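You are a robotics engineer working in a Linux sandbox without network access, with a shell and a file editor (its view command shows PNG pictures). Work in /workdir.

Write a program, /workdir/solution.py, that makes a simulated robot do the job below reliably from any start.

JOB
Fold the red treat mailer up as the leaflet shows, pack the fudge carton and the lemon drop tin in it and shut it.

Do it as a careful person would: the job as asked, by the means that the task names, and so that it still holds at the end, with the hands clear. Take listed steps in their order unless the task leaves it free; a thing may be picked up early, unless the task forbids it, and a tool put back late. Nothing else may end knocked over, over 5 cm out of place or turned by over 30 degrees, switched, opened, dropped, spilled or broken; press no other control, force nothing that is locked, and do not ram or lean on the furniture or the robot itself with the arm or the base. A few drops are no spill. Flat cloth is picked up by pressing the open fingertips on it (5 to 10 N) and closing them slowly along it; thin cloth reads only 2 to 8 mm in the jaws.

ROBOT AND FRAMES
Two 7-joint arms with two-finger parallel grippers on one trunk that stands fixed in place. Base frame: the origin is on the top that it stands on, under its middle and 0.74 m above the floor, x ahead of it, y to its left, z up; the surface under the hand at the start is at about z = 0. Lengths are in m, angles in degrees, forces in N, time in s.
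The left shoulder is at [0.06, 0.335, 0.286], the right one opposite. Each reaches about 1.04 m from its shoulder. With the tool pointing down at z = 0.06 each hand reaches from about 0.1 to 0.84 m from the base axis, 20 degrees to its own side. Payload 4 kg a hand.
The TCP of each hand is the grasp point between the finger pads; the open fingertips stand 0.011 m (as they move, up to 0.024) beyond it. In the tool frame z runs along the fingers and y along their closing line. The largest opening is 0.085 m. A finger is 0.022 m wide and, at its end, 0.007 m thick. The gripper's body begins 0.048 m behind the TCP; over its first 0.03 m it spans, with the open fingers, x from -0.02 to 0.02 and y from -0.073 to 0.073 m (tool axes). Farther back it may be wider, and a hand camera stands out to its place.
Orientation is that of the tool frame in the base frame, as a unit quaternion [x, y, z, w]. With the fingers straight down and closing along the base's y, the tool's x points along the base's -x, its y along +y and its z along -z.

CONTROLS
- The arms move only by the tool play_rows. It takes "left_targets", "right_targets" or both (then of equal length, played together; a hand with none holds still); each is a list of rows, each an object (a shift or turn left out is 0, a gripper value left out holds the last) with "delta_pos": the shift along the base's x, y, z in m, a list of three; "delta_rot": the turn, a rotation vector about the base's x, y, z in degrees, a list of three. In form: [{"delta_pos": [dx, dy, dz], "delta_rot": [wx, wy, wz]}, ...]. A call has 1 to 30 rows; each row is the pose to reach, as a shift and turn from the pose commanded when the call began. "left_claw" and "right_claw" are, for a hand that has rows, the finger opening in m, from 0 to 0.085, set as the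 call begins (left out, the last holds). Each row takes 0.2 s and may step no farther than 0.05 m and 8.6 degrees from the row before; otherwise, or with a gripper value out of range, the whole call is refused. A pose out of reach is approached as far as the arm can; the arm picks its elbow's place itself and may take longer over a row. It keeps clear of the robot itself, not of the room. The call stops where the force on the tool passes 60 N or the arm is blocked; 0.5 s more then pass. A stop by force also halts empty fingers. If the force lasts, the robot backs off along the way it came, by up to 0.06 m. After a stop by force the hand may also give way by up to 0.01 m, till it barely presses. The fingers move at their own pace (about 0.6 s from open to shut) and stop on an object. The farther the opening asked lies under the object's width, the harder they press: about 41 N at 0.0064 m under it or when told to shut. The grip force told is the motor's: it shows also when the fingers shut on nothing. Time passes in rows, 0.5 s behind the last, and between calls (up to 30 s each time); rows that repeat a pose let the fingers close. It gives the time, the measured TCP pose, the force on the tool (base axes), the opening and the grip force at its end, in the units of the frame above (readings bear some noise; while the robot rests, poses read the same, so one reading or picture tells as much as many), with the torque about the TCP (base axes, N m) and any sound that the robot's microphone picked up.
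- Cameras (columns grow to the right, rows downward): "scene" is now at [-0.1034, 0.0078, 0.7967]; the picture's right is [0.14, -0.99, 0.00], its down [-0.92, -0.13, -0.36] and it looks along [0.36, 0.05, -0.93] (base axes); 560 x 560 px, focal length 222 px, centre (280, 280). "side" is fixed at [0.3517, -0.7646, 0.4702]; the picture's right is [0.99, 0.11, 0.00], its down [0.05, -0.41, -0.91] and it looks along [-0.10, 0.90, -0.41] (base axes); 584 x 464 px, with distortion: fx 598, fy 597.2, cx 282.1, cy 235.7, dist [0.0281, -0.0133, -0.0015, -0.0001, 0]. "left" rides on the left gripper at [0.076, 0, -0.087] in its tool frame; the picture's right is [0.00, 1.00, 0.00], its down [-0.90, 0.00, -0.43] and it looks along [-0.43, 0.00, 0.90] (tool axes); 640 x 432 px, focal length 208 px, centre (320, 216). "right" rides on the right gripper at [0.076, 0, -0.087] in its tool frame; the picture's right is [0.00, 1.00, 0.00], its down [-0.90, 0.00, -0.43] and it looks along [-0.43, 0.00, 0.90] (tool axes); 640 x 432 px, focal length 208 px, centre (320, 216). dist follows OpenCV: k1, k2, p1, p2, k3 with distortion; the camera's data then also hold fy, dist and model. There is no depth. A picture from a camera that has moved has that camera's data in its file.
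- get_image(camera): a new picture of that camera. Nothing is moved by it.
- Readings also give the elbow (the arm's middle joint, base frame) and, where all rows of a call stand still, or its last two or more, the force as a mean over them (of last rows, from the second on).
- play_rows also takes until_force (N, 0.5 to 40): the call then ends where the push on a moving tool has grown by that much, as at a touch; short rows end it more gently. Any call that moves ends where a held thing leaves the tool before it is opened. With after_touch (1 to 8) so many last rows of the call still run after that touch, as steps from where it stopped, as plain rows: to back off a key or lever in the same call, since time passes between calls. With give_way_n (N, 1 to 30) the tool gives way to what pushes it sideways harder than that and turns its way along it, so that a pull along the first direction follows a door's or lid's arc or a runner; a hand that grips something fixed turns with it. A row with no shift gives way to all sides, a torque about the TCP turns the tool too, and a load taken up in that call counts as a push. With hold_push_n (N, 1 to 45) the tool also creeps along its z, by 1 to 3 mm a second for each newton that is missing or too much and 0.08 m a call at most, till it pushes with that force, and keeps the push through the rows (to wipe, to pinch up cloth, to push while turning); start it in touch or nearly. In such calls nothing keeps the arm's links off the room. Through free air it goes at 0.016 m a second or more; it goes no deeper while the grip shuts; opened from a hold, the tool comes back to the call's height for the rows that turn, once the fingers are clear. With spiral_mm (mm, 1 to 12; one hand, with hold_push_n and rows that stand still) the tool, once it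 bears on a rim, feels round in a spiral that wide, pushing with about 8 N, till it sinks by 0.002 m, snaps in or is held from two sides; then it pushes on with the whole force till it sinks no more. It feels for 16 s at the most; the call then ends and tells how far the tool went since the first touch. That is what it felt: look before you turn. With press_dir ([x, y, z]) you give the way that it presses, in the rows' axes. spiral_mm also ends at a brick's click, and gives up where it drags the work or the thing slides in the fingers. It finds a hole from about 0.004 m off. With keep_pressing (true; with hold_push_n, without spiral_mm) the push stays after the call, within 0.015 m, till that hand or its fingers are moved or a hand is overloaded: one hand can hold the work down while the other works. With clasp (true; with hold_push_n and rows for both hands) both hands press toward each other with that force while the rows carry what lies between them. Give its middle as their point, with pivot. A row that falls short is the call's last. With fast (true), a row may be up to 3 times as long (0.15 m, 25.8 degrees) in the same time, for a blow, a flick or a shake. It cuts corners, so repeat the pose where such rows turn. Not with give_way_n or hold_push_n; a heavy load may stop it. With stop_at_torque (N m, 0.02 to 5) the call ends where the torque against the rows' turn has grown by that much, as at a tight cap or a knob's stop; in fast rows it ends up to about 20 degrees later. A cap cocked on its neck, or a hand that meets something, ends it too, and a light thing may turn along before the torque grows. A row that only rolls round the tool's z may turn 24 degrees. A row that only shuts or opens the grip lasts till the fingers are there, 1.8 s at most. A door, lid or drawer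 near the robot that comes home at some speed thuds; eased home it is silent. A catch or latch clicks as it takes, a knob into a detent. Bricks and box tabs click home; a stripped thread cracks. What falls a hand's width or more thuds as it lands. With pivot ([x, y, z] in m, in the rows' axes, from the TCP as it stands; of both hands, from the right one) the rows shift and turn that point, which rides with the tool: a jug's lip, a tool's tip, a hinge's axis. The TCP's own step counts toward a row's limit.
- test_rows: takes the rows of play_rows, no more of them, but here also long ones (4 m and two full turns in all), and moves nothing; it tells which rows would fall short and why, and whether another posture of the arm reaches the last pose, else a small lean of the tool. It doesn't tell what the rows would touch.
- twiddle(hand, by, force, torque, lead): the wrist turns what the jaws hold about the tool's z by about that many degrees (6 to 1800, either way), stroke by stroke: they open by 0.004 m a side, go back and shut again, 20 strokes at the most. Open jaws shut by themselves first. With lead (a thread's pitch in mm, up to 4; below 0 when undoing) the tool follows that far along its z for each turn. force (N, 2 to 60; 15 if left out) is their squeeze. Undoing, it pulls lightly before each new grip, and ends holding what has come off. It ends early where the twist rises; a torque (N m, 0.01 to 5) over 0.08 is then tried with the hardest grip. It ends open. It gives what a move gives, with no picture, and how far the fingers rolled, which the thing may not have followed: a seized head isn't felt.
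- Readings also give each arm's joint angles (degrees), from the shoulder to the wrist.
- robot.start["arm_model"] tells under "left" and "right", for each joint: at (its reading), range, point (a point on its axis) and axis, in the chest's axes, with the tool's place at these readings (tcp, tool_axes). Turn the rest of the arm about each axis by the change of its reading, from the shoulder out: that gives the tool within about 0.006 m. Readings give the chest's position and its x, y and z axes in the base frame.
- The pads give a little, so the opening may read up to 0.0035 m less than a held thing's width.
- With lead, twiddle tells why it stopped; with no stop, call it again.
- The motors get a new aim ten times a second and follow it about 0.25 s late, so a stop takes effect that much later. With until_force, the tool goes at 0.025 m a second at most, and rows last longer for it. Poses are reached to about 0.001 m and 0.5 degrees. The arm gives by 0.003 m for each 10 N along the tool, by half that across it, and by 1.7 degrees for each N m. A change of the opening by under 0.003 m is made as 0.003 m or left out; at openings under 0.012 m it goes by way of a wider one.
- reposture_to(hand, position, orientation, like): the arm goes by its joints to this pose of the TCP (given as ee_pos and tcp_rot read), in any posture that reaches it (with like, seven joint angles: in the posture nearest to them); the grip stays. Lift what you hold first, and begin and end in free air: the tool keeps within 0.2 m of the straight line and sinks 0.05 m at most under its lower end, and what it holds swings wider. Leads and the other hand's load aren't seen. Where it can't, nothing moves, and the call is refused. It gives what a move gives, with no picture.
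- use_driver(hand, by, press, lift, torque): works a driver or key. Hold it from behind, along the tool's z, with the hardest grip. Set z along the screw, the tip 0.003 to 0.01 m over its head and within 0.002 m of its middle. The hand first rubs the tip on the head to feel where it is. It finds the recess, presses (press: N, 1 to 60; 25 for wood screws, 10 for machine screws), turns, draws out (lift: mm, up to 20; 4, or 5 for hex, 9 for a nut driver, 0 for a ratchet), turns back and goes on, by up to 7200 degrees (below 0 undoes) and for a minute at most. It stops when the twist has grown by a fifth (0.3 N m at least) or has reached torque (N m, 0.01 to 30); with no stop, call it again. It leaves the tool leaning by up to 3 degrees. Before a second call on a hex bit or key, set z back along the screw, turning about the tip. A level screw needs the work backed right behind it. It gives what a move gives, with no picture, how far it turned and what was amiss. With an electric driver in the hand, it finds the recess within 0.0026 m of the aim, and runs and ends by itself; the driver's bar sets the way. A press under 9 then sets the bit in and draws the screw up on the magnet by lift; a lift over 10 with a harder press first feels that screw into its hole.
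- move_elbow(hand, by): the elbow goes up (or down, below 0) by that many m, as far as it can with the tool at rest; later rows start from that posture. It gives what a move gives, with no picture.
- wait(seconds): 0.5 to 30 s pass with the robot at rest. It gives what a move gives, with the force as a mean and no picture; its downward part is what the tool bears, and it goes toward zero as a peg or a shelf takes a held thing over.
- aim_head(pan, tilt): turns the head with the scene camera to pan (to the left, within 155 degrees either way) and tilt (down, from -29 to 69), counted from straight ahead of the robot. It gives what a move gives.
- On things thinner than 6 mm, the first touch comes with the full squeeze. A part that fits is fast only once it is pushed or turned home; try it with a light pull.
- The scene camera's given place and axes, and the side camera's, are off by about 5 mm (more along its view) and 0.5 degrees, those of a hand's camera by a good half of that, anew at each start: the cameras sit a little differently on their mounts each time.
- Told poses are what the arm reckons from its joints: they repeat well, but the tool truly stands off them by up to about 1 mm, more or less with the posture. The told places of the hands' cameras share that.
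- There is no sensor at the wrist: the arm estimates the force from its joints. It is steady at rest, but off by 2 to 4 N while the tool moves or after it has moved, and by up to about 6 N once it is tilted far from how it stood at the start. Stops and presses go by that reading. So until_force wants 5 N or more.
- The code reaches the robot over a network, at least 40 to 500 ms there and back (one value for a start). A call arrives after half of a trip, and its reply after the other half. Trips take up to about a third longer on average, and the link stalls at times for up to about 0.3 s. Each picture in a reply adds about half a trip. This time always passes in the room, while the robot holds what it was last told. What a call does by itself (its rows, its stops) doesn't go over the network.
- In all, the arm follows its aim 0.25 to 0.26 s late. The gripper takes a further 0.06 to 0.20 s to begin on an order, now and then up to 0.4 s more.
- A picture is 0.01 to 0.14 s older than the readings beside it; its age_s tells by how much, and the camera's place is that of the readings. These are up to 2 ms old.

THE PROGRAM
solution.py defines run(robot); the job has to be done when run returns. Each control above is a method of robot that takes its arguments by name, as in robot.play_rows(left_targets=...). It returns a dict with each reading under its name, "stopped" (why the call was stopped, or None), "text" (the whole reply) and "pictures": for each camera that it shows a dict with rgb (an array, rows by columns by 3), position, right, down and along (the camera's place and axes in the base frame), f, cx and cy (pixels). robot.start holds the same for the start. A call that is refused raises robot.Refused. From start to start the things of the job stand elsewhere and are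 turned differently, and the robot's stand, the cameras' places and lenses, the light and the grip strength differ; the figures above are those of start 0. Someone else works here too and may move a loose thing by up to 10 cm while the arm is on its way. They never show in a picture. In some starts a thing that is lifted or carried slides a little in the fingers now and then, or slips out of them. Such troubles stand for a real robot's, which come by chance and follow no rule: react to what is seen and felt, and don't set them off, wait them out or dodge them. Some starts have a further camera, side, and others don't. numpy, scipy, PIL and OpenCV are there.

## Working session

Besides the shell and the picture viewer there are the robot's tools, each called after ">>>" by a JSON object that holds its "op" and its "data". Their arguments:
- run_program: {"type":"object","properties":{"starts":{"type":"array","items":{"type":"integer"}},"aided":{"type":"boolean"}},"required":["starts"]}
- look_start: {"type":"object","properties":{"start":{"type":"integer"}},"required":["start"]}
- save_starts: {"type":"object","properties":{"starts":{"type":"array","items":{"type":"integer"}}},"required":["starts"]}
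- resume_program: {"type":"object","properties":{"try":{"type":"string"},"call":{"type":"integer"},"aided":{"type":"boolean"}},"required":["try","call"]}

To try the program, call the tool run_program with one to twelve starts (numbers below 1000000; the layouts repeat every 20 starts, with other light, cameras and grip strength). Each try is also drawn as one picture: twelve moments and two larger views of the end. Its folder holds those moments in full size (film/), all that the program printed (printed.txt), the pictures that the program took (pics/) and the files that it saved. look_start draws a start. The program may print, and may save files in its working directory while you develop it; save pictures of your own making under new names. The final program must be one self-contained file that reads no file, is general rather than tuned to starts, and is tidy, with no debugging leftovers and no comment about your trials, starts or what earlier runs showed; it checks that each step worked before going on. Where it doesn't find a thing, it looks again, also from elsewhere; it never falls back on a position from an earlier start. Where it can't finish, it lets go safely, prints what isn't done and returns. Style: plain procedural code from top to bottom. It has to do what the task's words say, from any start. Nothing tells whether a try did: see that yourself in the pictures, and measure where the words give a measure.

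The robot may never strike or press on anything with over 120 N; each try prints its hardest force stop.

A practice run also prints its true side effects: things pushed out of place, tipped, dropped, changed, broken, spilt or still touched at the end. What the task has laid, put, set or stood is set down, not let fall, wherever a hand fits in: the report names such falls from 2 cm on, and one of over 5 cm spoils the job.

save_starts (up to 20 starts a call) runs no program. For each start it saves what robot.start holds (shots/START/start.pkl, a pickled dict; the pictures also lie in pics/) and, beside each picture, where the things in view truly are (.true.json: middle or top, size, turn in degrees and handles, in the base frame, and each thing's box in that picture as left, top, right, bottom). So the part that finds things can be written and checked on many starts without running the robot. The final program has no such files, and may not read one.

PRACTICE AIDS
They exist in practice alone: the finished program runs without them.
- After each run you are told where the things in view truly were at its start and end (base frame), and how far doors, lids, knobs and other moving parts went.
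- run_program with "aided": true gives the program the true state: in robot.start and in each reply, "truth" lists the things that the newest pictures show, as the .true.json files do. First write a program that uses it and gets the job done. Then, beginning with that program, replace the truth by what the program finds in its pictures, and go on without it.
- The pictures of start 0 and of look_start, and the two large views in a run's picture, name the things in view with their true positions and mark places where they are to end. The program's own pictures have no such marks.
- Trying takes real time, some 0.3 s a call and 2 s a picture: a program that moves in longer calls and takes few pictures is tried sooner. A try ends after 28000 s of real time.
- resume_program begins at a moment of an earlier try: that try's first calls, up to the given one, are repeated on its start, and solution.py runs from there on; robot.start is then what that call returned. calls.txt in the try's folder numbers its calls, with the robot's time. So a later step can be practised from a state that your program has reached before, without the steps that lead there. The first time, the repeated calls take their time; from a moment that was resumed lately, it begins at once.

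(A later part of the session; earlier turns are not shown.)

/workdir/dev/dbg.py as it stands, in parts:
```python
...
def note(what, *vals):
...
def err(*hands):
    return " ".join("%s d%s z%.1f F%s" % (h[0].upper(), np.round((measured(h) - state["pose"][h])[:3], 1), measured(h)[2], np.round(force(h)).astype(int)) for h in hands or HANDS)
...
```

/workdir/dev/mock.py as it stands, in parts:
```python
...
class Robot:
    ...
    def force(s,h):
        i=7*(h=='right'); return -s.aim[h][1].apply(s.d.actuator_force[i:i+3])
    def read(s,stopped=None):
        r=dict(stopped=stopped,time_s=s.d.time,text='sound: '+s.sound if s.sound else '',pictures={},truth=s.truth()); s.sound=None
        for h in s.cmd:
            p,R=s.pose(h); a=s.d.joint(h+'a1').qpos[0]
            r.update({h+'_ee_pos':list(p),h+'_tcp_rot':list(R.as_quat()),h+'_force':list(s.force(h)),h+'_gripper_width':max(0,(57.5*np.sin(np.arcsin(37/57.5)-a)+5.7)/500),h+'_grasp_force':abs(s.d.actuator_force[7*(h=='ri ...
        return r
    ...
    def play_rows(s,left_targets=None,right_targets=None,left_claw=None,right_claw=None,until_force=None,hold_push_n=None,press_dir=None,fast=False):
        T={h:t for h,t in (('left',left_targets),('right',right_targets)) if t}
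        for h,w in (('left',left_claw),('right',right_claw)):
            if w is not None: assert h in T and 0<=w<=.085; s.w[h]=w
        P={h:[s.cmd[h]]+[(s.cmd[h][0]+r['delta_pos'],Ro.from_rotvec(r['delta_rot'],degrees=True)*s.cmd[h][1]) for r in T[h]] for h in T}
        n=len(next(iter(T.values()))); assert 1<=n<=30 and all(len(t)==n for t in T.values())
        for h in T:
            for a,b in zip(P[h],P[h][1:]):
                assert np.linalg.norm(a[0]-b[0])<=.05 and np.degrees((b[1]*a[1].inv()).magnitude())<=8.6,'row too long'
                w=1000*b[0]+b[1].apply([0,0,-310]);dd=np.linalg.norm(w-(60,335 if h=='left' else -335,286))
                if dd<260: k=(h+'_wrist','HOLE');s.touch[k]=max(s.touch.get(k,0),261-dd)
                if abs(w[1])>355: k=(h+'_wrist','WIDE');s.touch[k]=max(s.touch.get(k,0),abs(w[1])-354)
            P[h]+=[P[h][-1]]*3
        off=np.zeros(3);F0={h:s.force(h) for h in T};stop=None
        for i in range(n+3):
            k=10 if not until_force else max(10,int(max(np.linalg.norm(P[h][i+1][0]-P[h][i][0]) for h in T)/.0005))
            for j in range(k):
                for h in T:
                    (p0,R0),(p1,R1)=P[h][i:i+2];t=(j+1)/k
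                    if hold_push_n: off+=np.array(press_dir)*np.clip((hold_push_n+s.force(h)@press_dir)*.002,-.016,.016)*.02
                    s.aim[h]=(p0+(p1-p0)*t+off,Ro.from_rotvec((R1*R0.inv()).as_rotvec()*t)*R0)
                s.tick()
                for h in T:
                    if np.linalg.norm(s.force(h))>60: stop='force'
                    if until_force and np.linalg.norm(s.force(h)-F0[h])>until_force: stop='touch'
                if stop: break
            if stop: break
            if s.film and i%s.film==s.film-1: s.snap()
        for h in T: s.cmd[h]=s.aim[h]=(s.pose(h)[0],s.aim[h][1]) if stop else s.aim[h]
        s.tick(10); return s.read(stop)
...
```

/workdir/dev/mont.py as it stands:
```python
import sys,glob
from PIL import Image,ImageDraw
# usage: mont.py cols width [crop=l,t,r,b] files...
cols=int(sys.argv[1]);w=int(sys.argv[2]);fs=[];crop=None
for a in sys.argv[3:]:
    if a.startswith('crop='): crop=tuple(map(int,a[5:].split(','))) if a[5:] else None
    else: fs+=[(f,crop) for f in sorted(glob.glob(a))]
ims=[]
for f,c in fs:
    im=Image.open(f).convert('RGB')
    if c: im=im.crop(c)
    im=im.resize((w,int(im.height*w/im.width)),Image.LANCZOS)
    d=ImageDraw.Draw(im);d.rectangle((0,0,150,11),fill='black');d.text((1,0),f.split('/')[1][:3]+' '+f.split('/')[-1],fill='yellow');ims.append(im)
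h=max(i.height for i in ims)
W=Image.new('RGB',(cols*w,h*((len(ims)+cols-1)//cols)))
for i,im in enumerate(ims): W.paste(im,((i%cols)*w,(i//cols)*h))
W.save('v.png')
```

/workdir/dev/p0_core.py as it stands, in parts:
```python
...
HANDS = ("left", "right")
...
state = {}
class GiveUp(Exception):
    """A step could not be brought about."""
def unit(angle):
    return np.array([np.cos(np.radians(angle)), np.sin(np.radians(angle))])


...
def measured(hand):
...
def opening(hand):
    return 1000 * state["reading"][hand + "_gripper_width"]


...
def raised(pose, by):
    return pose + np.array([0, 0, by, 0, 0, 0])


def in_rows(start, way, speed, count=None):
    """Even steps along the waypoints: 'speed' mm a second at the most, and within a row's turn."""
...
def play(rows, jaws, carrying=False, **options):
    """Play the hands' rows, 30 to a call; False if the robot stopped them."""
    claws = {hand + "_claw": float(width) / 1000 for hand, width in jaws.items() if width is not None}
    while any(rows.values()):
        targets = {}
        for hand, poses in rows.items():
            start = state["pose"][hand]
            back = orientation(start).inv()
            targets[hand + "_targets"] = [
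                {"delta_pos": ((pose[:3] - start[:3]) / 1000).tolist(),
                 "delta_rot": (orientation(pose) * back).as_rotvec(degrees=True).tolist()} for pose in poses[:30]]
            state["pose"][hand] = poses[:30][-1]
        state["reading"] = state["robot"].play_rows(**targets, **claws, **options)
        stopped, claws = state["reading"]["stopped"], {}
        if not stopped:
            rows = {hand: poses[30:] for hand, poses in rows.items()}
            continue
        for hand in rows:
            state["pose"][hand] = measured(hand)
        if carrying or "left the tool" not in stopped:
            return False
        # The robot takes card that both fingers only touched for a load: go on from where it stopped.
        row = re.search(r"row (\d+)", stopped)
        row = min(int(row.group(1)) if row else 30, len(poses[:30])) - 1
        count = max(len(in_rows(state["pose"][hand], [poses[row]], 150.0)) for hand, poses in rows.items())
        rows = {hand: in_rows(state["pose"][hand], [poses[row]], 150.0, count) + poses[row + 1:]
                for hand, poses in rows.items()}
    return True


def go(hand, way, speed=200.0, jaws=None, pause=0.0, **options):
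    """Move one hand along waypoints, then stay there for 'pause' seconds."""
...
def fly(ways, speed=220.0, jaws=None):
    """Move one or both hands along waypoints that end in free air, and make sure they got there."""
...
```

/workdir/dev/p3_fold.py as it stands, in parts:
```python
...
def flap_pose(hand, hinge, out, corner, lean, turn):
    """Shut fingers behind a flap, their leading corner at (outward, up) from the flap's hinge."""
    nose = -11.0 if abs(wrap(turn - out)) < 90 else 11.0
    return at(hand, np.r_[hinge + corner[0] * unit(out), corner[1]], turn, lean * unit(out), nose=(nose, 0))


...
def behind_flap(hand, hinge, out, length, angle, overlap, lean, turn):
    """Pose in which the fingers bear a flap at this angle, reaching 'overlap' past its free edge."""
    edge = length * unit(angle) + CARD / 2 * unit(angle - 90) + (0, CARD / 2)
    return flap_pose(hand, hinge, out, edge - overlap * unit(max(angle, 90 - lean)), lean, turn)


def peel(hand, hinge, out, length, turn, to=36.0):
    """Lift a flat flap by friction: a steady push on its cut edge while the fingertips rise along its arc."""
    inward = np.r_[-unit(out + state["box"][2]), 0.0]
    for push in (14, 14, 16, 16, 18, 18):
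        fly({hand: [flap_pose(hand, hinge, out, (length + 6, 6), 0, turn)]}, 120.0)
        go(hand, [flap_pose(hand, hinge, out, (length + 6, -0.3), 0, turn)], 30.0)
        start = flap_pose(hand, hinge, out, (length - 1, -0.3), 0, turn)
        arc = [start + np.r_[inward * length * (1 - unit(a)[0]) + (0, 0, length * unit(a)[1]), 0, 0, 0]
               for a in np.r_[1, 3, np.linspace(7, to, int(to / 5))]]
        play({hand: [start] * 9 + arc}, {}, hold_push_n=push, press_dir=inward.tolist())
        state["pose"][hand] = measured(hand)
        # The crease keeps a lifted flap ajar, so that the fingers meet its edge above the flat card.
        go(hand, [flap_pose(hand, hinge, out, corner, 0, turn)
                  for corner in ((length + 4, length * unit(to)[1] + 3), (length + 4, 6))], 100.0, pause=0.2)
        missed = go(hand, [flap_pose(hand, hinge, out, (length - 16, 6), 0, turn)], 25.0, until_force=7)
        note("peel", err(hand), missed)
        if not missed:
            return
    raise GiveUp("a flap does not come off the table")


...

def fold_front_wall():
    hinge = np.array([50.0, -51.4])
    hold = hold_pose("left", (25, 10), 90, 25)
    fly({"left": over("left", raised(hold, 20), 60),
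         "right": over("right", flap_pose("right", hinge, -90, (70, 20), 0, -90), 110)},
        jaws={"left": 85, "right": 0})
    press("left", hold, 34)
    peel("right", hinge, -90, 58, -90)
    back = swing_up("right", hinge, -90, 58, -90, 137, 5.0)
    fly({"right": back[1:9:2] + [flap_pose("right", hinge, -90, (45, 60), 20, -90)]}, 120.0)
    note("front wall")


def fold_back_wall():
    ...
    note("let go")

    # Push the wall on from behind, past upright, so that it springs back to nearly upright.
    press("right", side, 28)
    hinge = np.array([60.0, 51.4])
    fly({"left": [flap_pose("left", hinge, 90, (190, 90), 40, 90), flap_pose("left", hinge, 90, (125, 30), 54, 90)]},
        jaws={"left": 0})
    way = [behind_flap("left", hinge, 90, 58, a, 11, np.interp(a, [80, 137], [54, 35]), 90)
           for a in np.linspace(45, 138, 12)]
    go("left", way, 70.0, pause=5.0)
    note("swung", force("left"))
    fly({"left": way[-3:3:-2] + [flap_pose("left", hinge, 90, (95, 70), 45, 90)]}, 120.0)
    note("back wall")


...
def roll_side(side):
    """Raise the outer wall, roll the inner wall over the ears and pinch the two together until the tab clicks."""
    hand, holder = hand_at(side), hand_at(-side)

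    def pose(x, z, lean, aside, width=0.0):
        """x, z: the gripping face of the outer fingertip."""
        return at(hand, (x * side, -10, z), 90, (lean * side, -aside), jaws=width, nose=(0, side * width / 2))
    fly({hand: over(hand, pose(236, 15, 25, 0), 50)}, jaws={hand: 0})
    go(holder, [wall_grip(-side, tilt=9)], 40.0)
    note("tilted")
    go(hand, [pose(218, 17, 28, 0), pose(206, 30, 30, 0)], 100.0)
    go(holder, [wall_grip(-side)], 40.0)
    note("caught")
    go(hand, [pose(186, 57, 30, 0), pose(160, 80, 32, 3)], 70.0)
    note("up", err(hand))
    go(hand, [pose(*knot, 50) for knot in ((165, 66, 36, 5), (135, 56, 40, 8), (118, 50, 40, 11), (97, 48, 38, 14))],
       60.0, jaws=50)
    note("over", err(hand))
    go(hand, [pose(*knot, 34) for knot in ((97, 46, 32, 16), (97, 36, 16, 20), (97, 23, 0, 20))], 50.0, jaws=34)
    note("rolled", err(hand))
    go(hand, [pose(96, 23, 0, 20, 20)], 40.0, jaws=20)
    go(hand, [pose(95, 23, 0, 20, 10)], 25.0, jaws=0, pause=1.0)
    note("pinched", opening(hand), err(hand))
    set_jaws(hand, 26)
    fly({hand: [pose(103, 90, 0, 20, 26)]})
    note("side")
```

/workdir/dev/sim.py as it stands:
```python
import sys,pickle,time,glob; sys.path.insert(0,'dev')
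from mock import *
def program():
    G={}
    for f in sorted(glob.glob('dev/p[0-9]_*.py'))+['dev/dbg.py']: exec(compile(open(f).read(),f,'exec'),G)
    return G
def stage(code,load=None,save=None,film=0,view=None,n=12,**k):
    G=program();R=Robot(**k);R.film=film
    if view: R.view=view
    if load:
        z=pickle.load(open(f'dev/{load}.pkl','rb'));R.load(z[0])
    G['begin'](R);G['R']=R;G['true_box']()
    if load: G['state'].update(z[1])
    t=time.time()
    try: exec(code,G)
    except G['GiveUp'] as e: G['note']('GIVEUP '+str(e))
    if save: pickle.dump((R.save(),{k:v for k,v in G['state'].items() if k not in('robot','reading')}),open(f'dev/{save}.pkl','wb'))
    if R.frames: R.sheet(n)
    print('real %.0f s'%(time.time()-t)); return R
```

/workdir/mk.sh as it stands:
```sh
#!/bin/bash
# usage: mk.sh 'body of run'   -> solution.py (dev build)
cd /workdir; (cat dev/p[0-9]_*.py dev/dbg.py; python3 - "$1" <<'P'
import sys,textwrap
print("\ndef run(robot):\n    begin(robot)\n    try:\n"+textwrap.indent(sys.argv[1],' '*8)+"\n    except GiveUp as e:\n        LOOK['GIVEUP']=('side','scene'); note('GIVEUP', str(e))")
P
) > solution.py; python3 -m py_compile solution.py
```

```bash
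cd /workdir && python3 - <<'E'
s=open('dev/p0_core.py').read()
a=s.index("        for hand in rows:\n            state[\"pose\"][hand] = measured(hand)"); b=s.index("    return True\n\n\ndef go(")
s=s[:a]+'''        # A stop leaves both hands where they stand, without any push.
        wanted, state["pose"] = state["pose"], {hand: measured(hand) for hand in HANDS}
        if carrying or "left the tool" not in stopped:
            return False
        # The robot takes card that both fingers only touched for a load: go on from where it stopped.
        row = re.search(r"row (\\d+)", stopped)
        row = min(int(row.group(1)) if row else 30, len(poses[:30])) - 1
        rest = {hand: rows[hand][row:] if hand in rows else [wanted[hand]] * len(poses[row:]) for hand in HANDS}
        count = max(len(in_rows(state["pose"][hand], rest[hand][:1], 150.0)) for hand in HANDS)
        rows = {hand: in_rows(state["pose"][hand], rest[hand][:1], 150.0, count) + rest[hand][1:] for hand in HANDS}
'''+s[b:]
open('dev/p0_core.py','w').write(s)
s=open('dev/p3_fold.py').read()
a=s.index("def peel("); b=s.index("def fold_front_wall")
s=s[:a]+'''def peel(hand, hinge, out, length, turn):
    """Lift a flat flap by friction: a steady push on its cut edge while the fingertips rise along its arc."""
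    inward = np.r_[-unit(out + state["box"][2]), 0.0]

    def pose(outward, up, lean=0.0):
        return flap_pose(hand, hinge, out, (outward, up), lean, turn)

    def lift(push, level, lean):
        go(hand, [pose(length + 6, 6)], 120.0)
        go(hand, [pose(length + 5, level)], 30.0)
        arc = [pose(length * unit(angle)[0] - 1, level + length * unit(angle)[1], lean * angle / 28)
               for angle in (0,) * 9 + (1, 3, 7, 12, 17, 22, 28)]
        play({hand: arc}, {}, hold_push_n=push, press_dir=inward.tolist())
        state["pose"][hand] = measured(hand)
        note("lift", err(hand), (measured(hand) - arc[-1])[:3] @ inward)

    for push in (14, 14, 16, 16, 18, 18):
        lift(push, -0.3, 0)
        # The crease keeps a lifted flap ajar, so that the fingers meet its edge above the flat card.
        go(hand, [pose(length + 4, 28), pose(length + 4, 7), pose(length + 2, 7)], 100.0, pause=0.2)
        before = force(hand) @ inward
        go(hand, [pose(length - 9, 7)], 40.0, pause=0.2)
        note("probe", before - force(hand) @ inward)
        if before - force(hand) @ inward > 5:
            return lift(9, 1.0, 22)
    raise GiveUp("a flap does not come off the table")


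def swing_up(hand, hinge, out, length, turn, to, pause):
    """Carry a peeled flap to an angle and hold it there for the crease to set."""
    way = [behind_flap(hand, hinge, out, length, angle, 11, 25, turn) for angle in np.linspace(45, to, int(to / 10))]
    go(hand, way, 50.0, pause=pause)
    note("swung", hand, force(hand))
    return way[::-1]


'''+s[b:]
open('dev/p3_fold.py','w').write(s)
s=open('dev/mock.py').read()
s=s.replace("for h in T: s.cmd[h]=s.aim[h]=(s.pose(h)[0],s.aim[h][1]) if stop else s.aim[h]","for h in s.cmd: s.cmd[h]=s.aim[h]=(s.pose(h)[0],s.aim[h][1]) if stop else s.aim[h]")
open('dev/mock.py','w').write(s)
E
python3 -c "
exec(open('dev/sim.py').read())
stage('fold_front_wall();fold_back_wall()',save='walls')" | cut -c1-150; ./mk.sh 'for k in ("lift","front wall","back wall","slid","ear","ears"): LOOK[k]=("side","scene") if k=="ears" else ("side",)
true_box(("side",))
fold_front_wall();fold_back_wall()
true_box(("side",));fly({"left": [raised(state["pose"]["left"], 30), np.array([380.0, 230.0, 230.0, 45.0, 0.0, 0.0])]})
grip_front_wall(1);slide_box(1,SIDES_POSE+(0,-30,0));fold_ears(-1)
grip_front_wall(-1);slide_box(-1,SIDES_POSE+(0,30,0));fold_ears(1)'
```

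```text
  17 lift R d[0. 0. 0.] z52.8 F[  0 -14   6] 2.5 | off -0.4 2.4 0.3 tilt 0 fw=31 || 
  20 probe 28.9 | off -0.9 4.3 0.6 tilt 0 fw=11 || 
  26 lift R d[0. 0. 0.] z45.2 F[ 0 -5  2] 13.5 | off -0.8 2.4 0.3 tilt 0 fw=42 || 
  36 swung right [-0.3 -1.   8.7] | off -0.6 2.1 0.3 tilt 0 fw=133 lfe=-5 rfe=-5 || 
  38 front wall  | off -0.6 2.0 0.3 tilt 0 fw=79 || 
  51 lift L d[0. 0. 0.] z50.0 F[ 0 14  6] 2.2 | off -0.2 -2.3 0.1 tilt 0 fw=79 tf=31 || 
  54 probe 30.3 | off -1.6 -3.9 -0.3 tilt 0 fw=79 tf=11 || 
  60 lift L d[0. 0. 0.] z42.3 F[0 4 2] 12.7 | off -1.4 -1.6 -0.3 tilt 0 fw=79 tf=44 || 
  64 swung left [-0.1  3.6  1.8] | off -1.4 -1.3 -0.3 tilt 0 fw=79 tf=103 || 
  65 tuck  | off -1.4 -1.2 -0.3 tilt 0 fw=79 tf=54 || 
  75 gripped 2.2 | off -0.8 -2.3 -0.2 tilt 0 fw=79 tf=89 || 
  81 drawn [-0.3  1.7  1.7] [-0.1 -0.1 36.5] | off -0.5 -2.6 -0.2 tilt 0 bw=75 fw=79 lid=32 tf=-3 || 
  89 let go  | off -0.5 -2.5 -0.2 tilt 0 bw=35 fw=79 lid=10 tf=42 || 
 103 swung [-1.6  1.3  8.7] | off -0.1 -3.5 0.4 tilt 0 bw=134 fw=79 lbe=-5 lid=15 rbe=-5 riw=2 rwt=-3 tf=43 || Rpada~riw:8 Rpadb~riw:8 Lwrist~WIDE:5 L
 105 back wall  | off -0.1 -3.6 0.4 tilt 0 bw=79 fw=79 lid=12 riw=3 rwt=-3 tf=43 || Rpada~riw:8 Rpadb~riw:8
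real 17 s
```

>>> {"op": "resume_program", "data": {"try": "019_start13", "call": 7, "aided": true}}

```text
start 13: the program ran to its end; ended at 190 s after 96 calls; force stops 0; side effects: treat box front is still touched; picture: runs/024_start13/film.png
truly, at the start (base frame, m): red treat mailer middle [0.36, -0.087, 0.002], turned -29.0 degrees; fudge carton middle [0.44, -0.376, 0.009], turned -93.0 degrees; red treat mailer inside top [0.362, -0.084, 0.003], turned -29.0 degrees; lemon drop tin middle [0.256, -0.338, 0.009], turned -63.0 degrees; red treat mailer back wall middle [0.399, -0.017, 0.002], turned to -0.0 degrees (shut 90.0, open 0.0); red treat mailer front wall middle [0.321, -0.157, 0.002], turned to 0.0 degrees (shut 90.0, open 0.0); red treat mailer left back ear middle [0.3, 0.037, 0.002], turned to 0.0 degrees (shut 90.0, open 0.0); red treat mailer left outer wall middle [0.253, -0.027, 0.002], turned to -0.0 degrees (shut 90.0, open 0.0); red treat mailer right back ear middle [0.497, -0.073, 0.002], turned to 0.0 degrees (shut 90.0, open 0.0); red treat mailer lid middle [0.438, 0.052, 0.002], turned to -0.0 degrees (shut 90.0, open 0.0); red treat mailer right outer wall middle [0.467, -0.147, 0.002], turned to -0.0 degrees (shut 90.0, open 0.0); red treat mailer left wall top middle [0.225, -0.011, 0.002], turned to -0.0 degrees (shut 90.0, open 0.0); red treat mailer left front ear middle [0.223, -0.101, 0.002], turned to -0.0 degrees (shut 90.0, open 0.0); red treat mailer left lid wing middle [0.348, 0.103, 0.002], turned to 0.0 degrees (shut 90.0, open 0.0); red treat mailer right front ear middle [0.419, -0.211, 0.002], turned to -0.0 degrees (shut 90.0, open 0.0); red treat mailer right wall top middle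 [0.495, -0.163, 0.002], turned to -0.0 degrees (shut 90.0, open 0.0)
truly, at the end (base frame, m): red treat mailer middle [0.41, 0.028, 0.002], turned -90.0 degrees; fudge carton middle [0.44, -0.376, 0.009], turned -93.0 degrees; red treat mailer inside top [0.414, 0.028, 0.003], turned -90.0 degrees; lemon drop tin middle [0.256, -0.338, 0.009], turned -63.0 degrees; red treat mailer left front ear middle [0.381, 0.119, 0.03], turned to 88.4 degrees (shut 90.0, open 0.0); red treat mailer right inner wall middle [0.41, -0.158, 0.002], turned to 0.5 degrees (shut 90.0, open 0.0); red treat mailer right wall top middle [0.41, -0.127, 0.002], turned to -0.5 degrees (shut 90.0, open 0.0); red treat mailer front wall middle [0.359, 0.028, 0.031], turned to 89.6 degrees (shut 90.0, open 0.0); red treat mailer right outer wall middle [0.41, -0.094, 0.002], turned to 0.1 degrees (shut 90.0, open 0.0); red treat mailer left outer wall middle [0.41, 0.151, 0.002], turned to 0.1 degrees (shut 90.0, open 0.0); red treat mailer right front ear middle [0.381, -0.062, 0.03], turned to 88.7 degrees (shut 90.0, open 0.0); red treat mailer right back ear middle [0.451, -0.066, 0.035], turned to 79.3 degrees (shut 90.0, open 0.0); red treat mailer left back ear middle [0.451, 0.123, 0.035], turned to 78.0 degrees (shut 90.0, open 0.0); red treat mailer left wall top middle [0.41, 0.183, 0.002], turned to -0.0 degrees (shut 90.0, open 0.0); red treat mailer back wall middle [0.472, 0.028, 0.029], turned to 70.0 degrees (shut 90.0, open 0.0); red treat mailer right lid wing middle [0.499, -0.075, 0.103], turned to 0.3 degrees (shut 90.0, open 0.0)
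truly, parts that move: red treat mailer back wall turns from 90 (shut) to 0 (open) degrees: -0 at the start, -0.1 to 135.8 on the way, 70 at the end; red treat mailer front wall turns from 90 (shut) to 0 (open) degrees: 0 at the start, 0 to 133.7 on the way, 89.6 at the end; red treat mailer left back ear turns from 90 (shut) to 0 (open) degrees: 0 at the start, -1.9 to 144 on the way, 78 at the end; red treat mailer left outer wall turns from 90 (shut) to 0 (open) degrees: -0 at the start, -0 to 0.5 on the way, 0.1 at the end; red treat mailer right back ear turns from 90 (shut) to 0 (open) degrees: 0 at the start, -1.8 to 145.6 on the way, 79.3 at the end; red treat mailer lid turns from 90 (shut) to 0 (open) degrees: -0 at the start, -0.1 to 7.4 on the way, 0.3 at the end; red treat mailer right outer wall turns from 90 (shut) to 0 (open) degrees: -0 at the start, -0 to 0.3 on the way, 0.1 at the end; red treat mailer left wall top turns from 90 (shut) to 0 (open) degrees: -0 at the start, -0 to -0 on the way, -0 at the end
  34 lift R d[0. 0. 0.] z50.7 F[  2 -13   1] -1.0 | off 0.0 0.0 0.0 tilt 0 fw=27 | elb L[ 2 56] R[-23  66] q7 -53 -99
  36 probe 14.9 | elb L[ 2 56] R[-23  65] q7 -54 -97
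  42 lift R d[0. 0. 0.] z46.6 F[ 3 -5 -1] 7.9 | off 0.9 3.0 1.0 tilt 0 fw=34 | elb L[ 2 56] R[-44  62] q7 -54 -71
  50 swung right [ 2.  -3.6  1.5] | elb L[ 2 56] R[-41  62] q7 -54 -76
  52 front wall  | off 0.9 3.0 1.0 tilt 0 fw=77 | elb L[ 2 56] R[-41  66] q7 -54 -73
  65 lift L d[0. 0. 0.] z48.6 F[ 1 13  0] -1.7 | off -1.0 1.0 0.0 tilt 0 fw=77 tf=28 | elb L[ 7 60] R[-24  55] q7 -62 -100
  68 probe 0.7 | elb L[ 7 60] R[-24  55] q7 -57 -100
  73 lift L d[0. 0. 0.] z48.1 F[ 2 -1 -2] 49.2 | off -1.0 1.0 0.0 tilt 0 fw=77 tf=6 | elb L[ 6 60] R[-24  55] q7 -69 -100
  77 probe 13.6 | elb L[ 7 60] R[-24  55] q7 -59 -100
  82 lift L d[0. 0. 0.] z43.0 F[ 1 10  1] 1.5 | off -1.0 1.0 0.0 tilt 0 fw=77 tf=33 | elb L[17 62] R[-24  55] q7 -20 -100
  85 swung left [ 0.   5.4 -0.1] | elb L[17 63] R[-24  55] q7 -24 -100
  88 tuck  | elb L[14 64] R[-24  55] q7 -51 -100
  96 gripped 2.7 | elb L[12 64] R[-42  55] q7 -2 -86
 102 drawn [2.9 1.7 2.4] [ 0.9 -3.3 32.3] | elb L[ 6 61] R[-42  55] q7 -43 -86
 110 let go  | elb L[24 70] R[-28  58] q7 -72 -54
 124 swung [0.7 5.5 1.3] | elb L[13 60] R[-27  57] q7 -32 -56
 126 back wall  | off -1.0 -1.0 1.0 tilt 0 bw=77 fw=77 tf=36 | elb L[22 60] R[-27  57] q7 -9 -56
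     > stopped in row 3 (right hand): the held thing left the tool; the comma
 140 slid  | off 2.0 1.0 0.0 tilt 0 bw=70 fw=89 tf=36 | elb L[28 70] R[-28  64] q7 -53 -103
 150 ear L d[-1.9 -2.6 -0.7] z44.3 F[1 2 1] | off 2.0 1.0 0.0 tilt 0 bw=71 fw=90 lbe=144 | elb L[24 56] R[-27  64] q7 14 -104
 160 ear L d[0.9 0.3 0.2] z52.5 F[2 0 0] | off 2.0 -0.0 0.0 tilt 0 bw=71 fw=90 lbe=78 lfe=162 | elb L[12 61] R[-28  64] q7 -72 -103
 162 ears  | off 2.0 1.0 0.0 tilt 0 bw=71 fw=90 lbe=78 lfe=88 | elb L[21 62] R[-28  64] q7 -40 -103
 171 slid  | off 2.0 -0.0 0.0 tilt 0 bw=70 fw=90 lbe=78 lfe=88 | elb L[18 64] R[-29  67] q7 -59 -105
 179 ear R d[-0.2 -0.7  0.1] z45.1 F[-1 -2 -1] | off 1.0 1.0 0.0 tilt 0 bw=70 fw=90 lbe=78 rbe=146 | elb L[18 64] R[-53  41] q7 -59 -57
 188 ear R d[-0.5 -0.2 -0.3] z52.0 F[ 1 -1  1] | off 2.0 -0.0 0.0 tilt 0 bw=70 fw=90 lbe=78 lfe=88 rbe=79 rfe=163 | elb L[18 64] R[-21  63] q7 -59 -100
 189 ears  | off 2.0 -0.0 0.0 tilt 0 bw=70 fw=90 lbe=78 lfe=88 rbe=79 rfe=89 | elb L[18 64] R[-34  62] q7 -59 -74
```

```bash
cd /workdir && ls runs/024_start13/film runs/024_start13/pics | tr '\n' ' '; awk '$2>120 && $2<143' runs/024_start13/calls.txt | tr '\n' ';'; tail -3 runs/024_start13/calls.txt
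```

```text
runs/024_start13/film: 00_19s.png 01_34s.png 02_48s.png 03_60s.png 04_73s.png 05_88s.png 06_110s.png 07_129s.png 08_150s.png 09_163s.png 10_183s.png 11_190s.png  runs/024_start13/pics: 013_side.json 013_side.png 022_side.json 022_side.png 029_side.json 029_side.png 034_side.json 034_side.png 044_side.json 044_side.png 052_side.json 052_side.png 059_side.json 059_side.png 082_side.json 082_side.png 083_side.json 083_side.png 092_side.json 092_side.png 098_side.json 098_side.png 105_side.json 105_side.png 107_side.json 107_side.png 108_scene.json 108_scene.png 115_side.json 115_side.png 120_side.json 120_side.png 125_side.json 125_side.png 127_side.json 127_side.png 128_scene.json 128_scene.png 60 121.2 s play_rows;61 124.4 s play_rows;62 126.3 s play_rows;63 126.4 s get_image;64 126.5 s get_image;65 129.5 s play_rows;66 130.5 s play_rows;67 132.2 s play_rows;68 133.4 s play_rows;69 134.8 s play_rows;70 140.1 s play_rows;71 140.2 s get_image;72 142.9 s play_rows;101 189.3 s play_rows
102 189.4 s get_image
103 189.5 s get_image
```

```bash
cd /workdir && python3 dev/mont.py 3 500 runs/024_start13/pics/083_side.png runs/024_start13/film/07_129s.png runs/024_start13/pics/092_side.png runs/024_start13/pics/098_side.png runs/024_start13/pics/127_side.png runs/024_start13/pics/128_scene.png
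```

```text
(no output)
```

View /workdir/v.png

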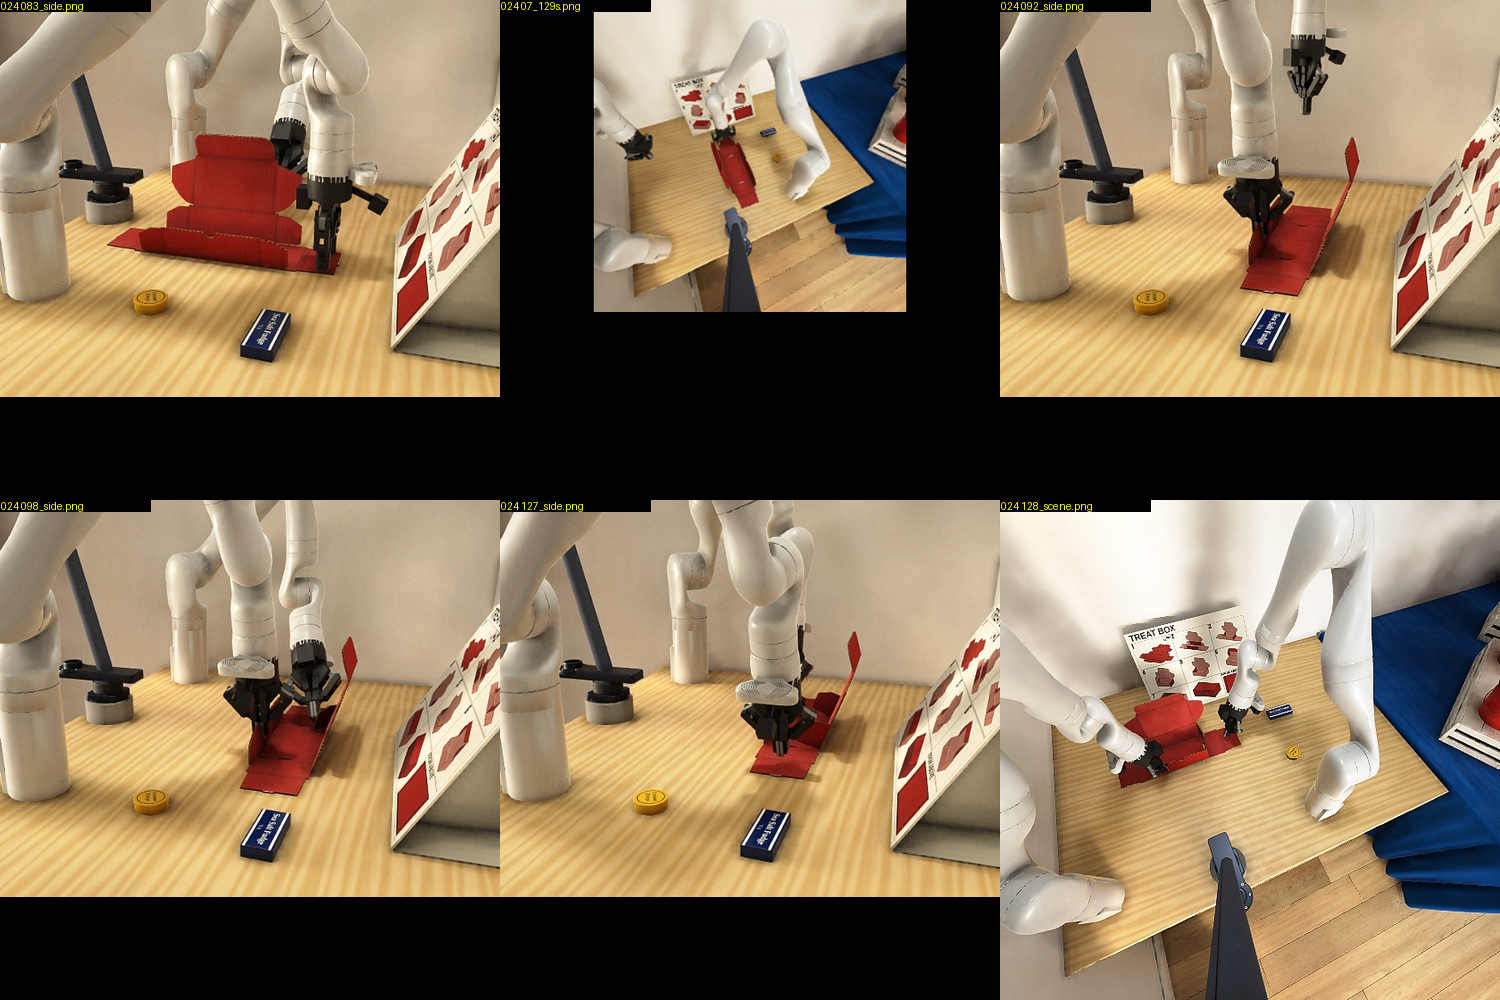

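```bash
cd /workdir && python3 - <<'E'
s=open('dev/p3_fold.py').read()
a=s.index("    def lift(push, level, lean):"); b=s.index("def swing_up")
s=s[:a]+'''    def lift(push, level, lean):
        fly({hand: [raised(state["pose"][hand], 2), pose(length + 12, 26), pose(length + 10, 6)]}, 120.0)
        go(hand, [pose(length + 8, level)], 30.0)
        arc = [pose(length * unit(angle)[0] - 1, level + length * unit(angle)[1], lean * angle / 30)
               for angle in (0,) * 9 + (1, 3, 7, 12, 18, 24, 30)]
        play({hand: arc}, {}, hold_push_n=push, press_dir=inward.tolist())
        state["pose"][hand] = measured(hand)
        note("lift", err(hand), (measured(hand) - arc[-1])[:3] @ inward)
        return -force(hand) @ inward > push / 2

    for push in (14, 16, 18):
        if lift(push, -0.3, 0):
            break
    # The crease now keeps the flap ajar: take its edge again, higher up on the fingers.
    lift(9, 0.5, 22)


'''+s[b:]
open('dev/p3_fold.py','w').write(s)
E
./mk.sh 'for k in ("tilted","caught","up","over","rolled","pinched","side"): LOOK[k]=("side",)
state["box"]=SIDES_POSE+(0,30,0); state["holder"]="left"
roll_side(1);grip_front_wall(1);slide_box(1,SIDES_POSE+(0,-30,0))
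LOOK.clear();LOOK["side"]=("side","scene");LOOK["pinched"]=("scene",)
roll_side(-1)'
```

```text
(no output)
```

>>> {"op": "resume_program", "data": {"try": "024_start13", "call": 101, "aided": true}}

```text
start 13: the program ran to its end; ended at 237 s after 38 calls; force stops 0; side effects: treat box front is still touched; picture: runs/025_start13/film.png
truly, at the start (base frame, m): red treat mailer middle [0.36, -0.087, 0.002], turned -29.0 degrees; fudge carton middle [0.44, -0.376, 0.009], turned -93.0 degrees; red treat mailer inside top [0.362, -0.084, 0.003], turned -29.0 degrees; lemon drop tin middle [0.256, -0.338, 0.009], turned -63.0 degrees; red treat mailer back wall middle [0.399, -0.017, 0.002], turned to -0.0 degrees (shut 90.0, open 0.0); red treat mailer front wall middle [0.321, -0.157, 0.002], turned to 0.0 degrees (shut 90.0, open 0.0); red treat mailer left back ear middle [0.3, 0.037, 0.002], turned to 0.0 degrees (shut 90.0, open 0.0); red treat mailer left outer wall middle [0.253, -0.027, 0.002], turned to -0.0 degrees (shut 90.0, open 0.0); red treat mailer right back ear middle [0.497, -0.073, 0.002], turned to 0.0 degrees (shut 90.0, open 0.0); red treat mailer lid middle [0.438, 0.052, 0.002], turned to -0.0 degrees (shut 90.0, open 0.0); red treat mailer right outer wall middle [0.467, -0.147, 0.002], turned to -0.0 degrees (shut 90.0, open 0.0); red treat mailer left wall top middle [0.225, -0.011, 0.002], turned to -0.0 degrees (shut 90.0, open 0.0); red treat mailer left front ear middle [0.223, -0.101, 0.002], turned to -0.0 degrees (shut 90.0, open 0.0); red treat mailer left lid wing middle [0.348, 0.103, 0.002], turned to 0.0 degrees (shut 90.0, open 0.0); red treat mailer right front ear middle [0.419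, -0.211, 0.002], turned to -0.0 degrees (shut 90.0, open 0.0); red treat mailer right wall top middle [0.495, -0.163, 0.002], turned to -0.0 degrees (shut 90.0, open 0.0)
truly, at the end (base frame, m): red treat mailer middle [0.411, -0.031, 0.003], turned -90.0 degrees; fudge carton middle [0.44, -0.376, 0.009], turned -93.0 degrees; red treat mailer inside top [0.415, -0.031, 0.004], turned -90.0 degrees; lemon drop tin middle [0.256, -0.338, 0.009], turned -63.0 degrees; red treat mailer right front ear middle [0.382, -0.122, 0.029], turned to 88.5 degrees (shut 90.0, open 0.0); red treat mailer left inner wall middle [0.412, 0.075, 0.071], turned to 65.1 degrees (shut 90.0, open 0.0); red treat mailer front wall middle [0.359, -0.032, 0.032], turned to 89.6 degrees (shut 90.0, open 0.0); red treat mailer right inner wall middle [0.411, -0.141, 0.067], turned to 65.6 degrees (shut 90.0, open 0.0); red treat mailer left wall top middle [0.412, 0.099, 0.053], turned to 33.0 degrees (shut 90.0, open 0.0); red treat mailer right outer wall middle [0.411, -0.144, 0.023], turned to 48.9 degrees (shut 90.0, open 0.0); red treat mailer left front ear middle [0.382, 0.059, 0.032], turned to 88.5 degrees (shut 90.0, open 0.0); red treat mailer right wall top middle [0.411, -0.164, 0.048], turned to 33.2 degrees (shut 90.0, open 0.0); red treat mailer left outer wall middle [0.412, 0.08, 0.027], turned to 50.4 degrees (shut 90.0, open 0.0); red treat mailer left back ear middle [0.453, 0.063, 0.038], turned to 78.1 degrees (shut 90.0, open 0.0); red treat mailer right back ear middle [0.452, -0.126, 0.035], turned to 79.1 degrees (shut 90.0, open 0.0); red treat mailer left lid wing middle [0.504, 0.07, 0.105], turned to 0.1 degrees (shut 90.0, open 0.0)
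truly, parts that move: red treat mailer back wall turns from 90 (shut) to 0 (open) degrees: -0 at the start, -0.1 to 135.8 on the way, 67.9 at the end; red treat mailer front wall turns from 90 (shut) to 0 (open) degrees: 0 at the start, 0 to 133.7 on the way, 89.6 at the end; red treat mailer left back ear turns from 90 (shut) to 0 (open) degrees: 0 at the start, -1.9 to 144 on the way, 78.1 at the end; red treat mailer left outer wall turns from 90 (shut) to 0 (open) degrees: -0 at the start, -0 to 90.5 on the way, 50.4 at the end; red treat mailer right back ear turns from 90 (shut) to 0 (open) degrees: 0 at the start, -1.8 to 145.6 on the way, 79.1 at the end; red treat mailer lid turns from 90 (shut) to 0 (open) degrees: -0 at the start, -0.1 to 7.4 on the way, 0.3 at the end; red treat mailer right outer wall turns from 90 (shut) to 0 (open) degrees: -0 at the start, -0 to 90.5 on the way, 48.9 at the end; red treat mailer left wall top turns from 90 (shut) to 0 (open) degrees: -0 at the start, -0 to 54.3 on the way, 33 at the end
 194 tilted  | off 0.0 0.0 0.0 tilt 9 bw=70 fw=90 lbe=78 lfe=88 low=8 rfe=89 | elb L[22 64] R[-49  58] q7 -37 -10
 196 caught  | off 2.0 -0.0 0.0 tilt 0 bw=70 fw=90 lbe=78 lfe=88 rbe=79 rfe=89 riw=9 row=17 rwt=10 | elb L[17 64] R[-51  57] q7 -58 -9
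 198 up R d[ 0.2 -0.1 -0.4] z99.9 F[ 1 -1  1] | off 2.0 -0.0 0.0 tilt 0 bw=70 fw=90 lbe=78 lfe=88 rbe=79 rfe=89 riw=7 row=51 rwt=8 | elb L[17 64] R[-49  60] q7 -58 -13
 200 over R d[-0.3  0.   0.2] z79.4 F[ 0 -3  3] | off 1.0 -0.0 0.0 tilt 0 bw=70 fw=90 lbe=78 lfe=88 rbe=96 rfe=91 riw=12 row=90 rwt=55 | elb L[17 64] R[-43  57] q7 -58 -12
 202 rolled R d[0.6 0.8 1.4] z46.2 F[ 0 -4  5] | off 2.0 -0.0 0.0 tilt 0 bw=69 fw=90 lbe=78 lfe=88 rbe=89 rfe=89 riw=94 row=88 rwt=54 | elb L[17 64] R[-7 61] q7 -58 -6
 206 pinched 10.3 R d[ 0.5 -0.3  0.6] z46.4 F[ 1 -1  4] | off 2.0 -0.0 0.0 tilt 0 bw=69 fw=90 lbe=78 lfe=88 rbe=90 rfe=90 riw=124 row=90 rwt=53 | elb L[17 64] R[-7 61] q7 -58 -6
 208 side  | off 2.0 -0.0 0.0 tilt 0 bw=68 fw=90 lbe=78 lfe=88 rbe=79 rfe=89 riw=66 row=51 rwt=33 | elb L[17 64] R[-9 63] q7 -58 -12
 219 slid  | elb L[19 66] R[-7 59] q7 -73 -47
 224 tilted  | elb L[35 62] R[-10  60] q7 57 -31
 226 caught  | elb L[36 62] R[-7 60] q7 59 -46
 227 up L d[-0.2  0.2 -1. ] z99.3 F[0 0 0] | elb L[34 65] R[-7 59] q7 53 -47
 230 over L d[-0.3  0.7 -0.5] z78.7 F[2 4 1] | elb L[29 62] R[-7 59] q7 108 -47
 232 rolled L d[-0.4 -0.8  0.5] z45.3 F[ 0 -3  2] | elb L[10 62] R[-7 59] q7 110 -47
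 234 pinched 9.9 L d[-0.3 -1.  -0.3] z45.5 F[ 1 -4  1] | off 1.0 1.0 0.0 tilt 0 bw=68 fw=89 lbe=90 lfe=90 liw=124 low=90 rbe=79 rfe=88 riw=66 row=49 rwt=33 | elb L[11 62] R[-7 59] q7 104 -47
 237 side  | off 1.0 1.0 0.0 tilt 1 fw=90 lbe=78 lfe=88 liw=65 low=50 lwt=33 rbe=79 rfe=88 riw=66 row=49 rwt=33 | elb L[18 66] R[-7 59] q7 105 -47
```

```bash
cd /workdir; awk '$2>40 && $2<53' runs/024_start13/calls.txt | tr '\n' ';'; awk '$2>108 && $2<127' runs/024_start13/calls.txt | tr '\n' ';'
```

```text
20 41.6 s play_rows;21 41.7 s get_image;22 48.2 s play_rows;23 50.4 s play_rows;24 52.1 s play_rows;25 52.2 s get_image;56 110.2 s play_rows;57 111.7 s play_rows;58 112.4 s play_rows;59 114.7 s play_rows;60 121.2 s play_rows;61 124.4 s play_rows;62 126.3 s play_rows;63 126.4 s get_image;64 126.5 s get_image;
```

```bash
cd /workdir && ./mk.sh 'LOOK["h"]=LOOK["set"]=("side",)
true_box(("side",))
hinge=np.array([50.0,-51.4])
P=lambda a,ov=11:behind_flap("right",hinge,-90,58,a,ov,25,-90)
state["pose"]["left"]=measured("left")
last=40
for to,t in ((137,1),(137,15),(144,4),(150,4),(156,4)):
    go("right",[P(a) for a in np.linspace(last,to,8)],70.,pause=t); note("h",to,t,err("right"))
    go("right",[P(a) for a in np.linspace(to,64,6)],120.); note("set"); last=70'
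```

```text
(no output)
```

>>> {"op": "resume_program", "data": {"try": "024_start13", "call": 20, "aided": true}}

```text
start 13: the program ran to its end; ended at 91 s after 23 calls; force stops 0; side effects: treat box is still touched; picture: runs/026_start13/film.png
truly, at the start (base frame, m): red treat mailer middle [0.36, -0.087, 0.002], turned -29.0 degrees; fudge carton middle [0.44, -0.376, 0.009], turned -93.0 degrees; red treat mailer inside top [0.362, -0.084, 0.003], turned -29.0 degrees; lemon drop tin middle [0.256, -0.338, 0.009], turned -63.0 degrees; red treat mailer back wall middle [0.399, -0.017, 0.002], turned to -0.0 degrees (shut 90.0, open 0.0); red treat mailer front wall middle [0.321, -0.157, 0.002], turned to 0.0 degrees (shut 90.0, open 0.0); red treat mailer left back ear middle [0.3, 0.037, 0.002], turned to 0.0 degrees (shut 90.0, open 0.0); red treat mailer left outer wall middle [0.253, -0.027, 0.002], turned to -0.0 degrees (shut 90.0, open 0.0); red treat mailer right back ear middle [0.497, -0.073, 0.002], turned to 0.0 degrees (shut 90.0, open 0.0); red treat mailer lid middle [0.438, 0.052, 0.002], turned to -0.0 degrees (shut 90.0, open 0.0); red treat mailer right outer wall middle [0.467, -0.147, 0.002], turned to -0.0 degrees (shut 90.0, open 0.0); red treat mailer left wall top middle [0.225, -0.011, 0.002], turned to -0.0 degrees (shut 90.0, open 0.0); red treat mailer left front ear middle [0.223, -0.101, 0.002], turned to -0.0 degrees (shut 90.0, open 0.0); red treat mailer left lid wing middle [0.348, 0.103, 0.002], turned to 0.0 degrees (shut 90.0, open 0.0); red treat mailer right front ear middle [0.419, -0.211, 0.002], turned to -0.0 degrees (shut 90.0, open 0.0); red treat mailer right wall top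 middle [0.495, -0.163, 0.002], turned to -0.0 degrees (shut 90.0, open 0.0)
truly, at the end (base frame, m): red treat mailer middle [0.29, -0.1, 0.002], turned -1.0 degrees; fudge carton middle [0.44, -0.376, 0.009], turned -93.0 degrees; lemon drop tin middle [0.256, -0.338, 0.009], turned -63.0 degrees; red treat mailer front wall middle [0.289, -0.153, 0.03], turned to 87.2 degrees (shut 90.0, open 0.0); red treat mailer right front ear middle [0.401, -0.16, 0.029], turned to -12.4 degrees (shut 90.0, open 0.0); red treat mailer back wall middle [0.292, -0.019, 0.002], turned to 0.1 degrees (shut 90.0, open 0.0); red treat mailer right outer wall middle [0.413, -0.103, 0.002], turned to 0.1 degrees (shut 90.0, open 0.0); red treat mailer right back ear middle [0.404, -0.023, 0.002], turned to 0.3 degrees (shut 90.0, open 0.0); red treat mailer right wall top middle [0.445, -0.103, 0.002], turned to 0.1 degrees (shut 90.0, open 0.0); red treat mailer left outer wall middle [0.168, -0.098, 0.002], turned to 0.1 degrees (shut 90.0, open 0.0); red treat mailer left front ear middle [0.177, -0.155, 0.029], turned to -12.4 degrees (shut 90.0, open 0.0); red treat mailer left back ear middle [0.179, -0.019, 0.002], turned to 0.0 degrees (shut 90.0, open 0.0); red treat mailer lid middle [0.293, 0.059, 0.002], turned to -0.1 degrees (shut 90.0, open 0.0); red treat mailer right inner wall middle [0.476, -0.104, 0.002], turned to 0.0 degrees (shut 90.0, open 0.0); red treat mailer right lid wing middle [0.397, 0.057, 0.002], turned to 0.0 degrees (shut 90.0, open 0.0); red treat mailer left wall top middle [0.135, -0.097, 0.002], turned to -0.0 degrees (shut 90.0, open 0.0)
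truly, parts that move: red treat mailer back wall turns from 90 (shut) to 0 (open) degrees: -0 at the start, -0 to 0.1 on the way, 0.1 at the end; red treat mailer front wall turns from 90 (shut) to 0 (open) degrees: 0 at the start, 0 to 146.3 on the way, 87.2 at the end; red treat mailer left back ear turns from 90 (shut) to 0 (open) degrees: 0 at the start, 0 to 0 on the way, 0 at the end; red treat mailer left outer wall turns from 90 (shut) to 0 (open) degrees: -0 at the start, -0 to 0.5 on the way, 0.1 at the end; red treat mailer right back ear turns from 90 (shut) to 0 (open) degrees: 0 at the start, 0 to 0.3 on the way, 0.3 at the end; red treat mailer lid turns from 90 (shut) to 0 (open) degrees: -0 at the start, -0.1 to -0 on the way, -0.1 at the end; red treat mailer right outer wall turns from 90 (shut) to 0 (open) degrees: -0 at the start, -0 to 0.3 on the way, 0.1 at the end; red treat mailer left wall top turns from 90 (shut) to 0 (open) degrees: -0 at the start, -0 to -0 on the way, -0 at the end
  45 h 137 1 R d[-0.  -0.5  0.7] z52.6 F[ 0 -8  2] | off 0.0 0.0 0.0 tilt 0 fw=135 lfe=-2 rfe=-2 | elb L[ 2 56] R[-40  62] q7 -54 -76
  47 set  | off 0.0 0.0 0.0 tilt 0 fw=72 | elb L[ 2 56] R[-45  62] q7 -54 -70
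  65 h 137 15 R d[-0.   1.1  0.8] z52.7 F[ 3 -6  6] | off 0.0 0.0 0.0 tilt 0 fw=137 lfe=-4 rfe=-4 | elb L[ 2 56] R[-40  62] q7 -54 -75
  67 set  | off 0.0 0.0 0.0 tilt 0 fw=81 | elb L[ 2 56] R[-44  63] q7 -54 -69
  73 h 144 4 R d[-0.4 -0.   1.6] z49.1 F[ 0 -9  8] | off 0.0 0.0 0.0 tilt 0 fw=142 lfe=-15 rfe=-15 | elb L[ 2 56] R[-40  61] q7 -54 -74
  75 set  | off 0.0 0.0 0.0 tilt 0 fw=84 | elb L[ 2 56] R[-45  63] q7 -54 -72
  81 h 150 4 R d[-0.5 -0.5  3.2] z46.7 F[ 0 -9  9] | off 0.0 0.0 0.0 tilt 0 fw=146 lfe=-26 rfe=-26 | elb L[ 2 56] R[-40  61] q7 -54 -77
  83 set  | off 0.0 0.0 0.0 tilt 0 fw=86 lfe=-10 rfe=-10 | elb L[ 2 56] R[-45  62] q7 -54 -71
  89 h 156 4 R d[-0.6 -2.5  7. ] z46.2 F[ -1 -15  20] | off 0.0 0.0 0.0 tilt 0 fw=146 lfe=-28 rfe=-28 | elb L[ 2 56] R[-40  61] q7 -53 -76
  91 set  | off 0.0 0.0 0.0 tilt 0 fw=87 lfe=-12 rfe=-12 | elb L[ 2 56] R[-45  62] q7 -54 -69
```

```bash
cd /workdir; python3 - <<'E'
s=open('dev/p3_fold.py').read()
s=s.replace('swing_up("right", hinge, -90, 58, -90, 137, 5.0)','swing_up("right", hinge, -90, 58, -90, 145, 8.0)')
s=s.replace("for a in np.linspace(45, 138, 12)]\n    go(\"left\", way, 70.0, pause=5.0)","for a in np.linspace(45, 146, 12)]\n    go(\"left\", way, 70.0, pause=12.0)")
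s=s.replace('''    note("pinched", opening(hand), err(hand))
''','''    note("pinched", opening(hand), err(hand))
    go(hand, [pose(95, 18, 0, 20, 10)], 25.0, pause=0.4)
    note("pushed", opening(hand), err(hand))
''')
open('dev/p3_fold.py','w').write(s)
E
./mk.sh 'for k in ("swung","back wall","slid","rolled","pinched","pushed","side"): LOOK[k]=("side",)
state["box"]=np.array([290.,-101,-1]); hinge=np.array([60.0,51.4])
way = [behind_flap("left", hinge, 90, 58, a, 11, np.interp(a, [80, 137], [54, 35]), 90) for a in np.linspace(45, 146, 12)]
go("left", way, 70.0, pause=1.0);note("swung",err("left"));go("left", way[-1:], 70.0, pause=11.0);note("swung",err("left"))
fly({"left": way[-3:3:-2] + [flap_pose("left", hinge, 90, (120, 70), 45, 90)]}, 120.0);note("back wall")
true_box(("side",));fly({"left": [raised(state["pose"]["left"], 30), np.array([380.0, 230.0, 230.0, 45.0, 0.0, 0.0])]})
grip_front_wall(1);slide_box(1,SIDES_POSE+(0,-30,0));fold_ears(-1)
grip_front_wall(-1);slide_box(-1,SIDES_POSE+(0,30,0));fold_ears(1);roll_side(1)'
```

```text
(no output)
```

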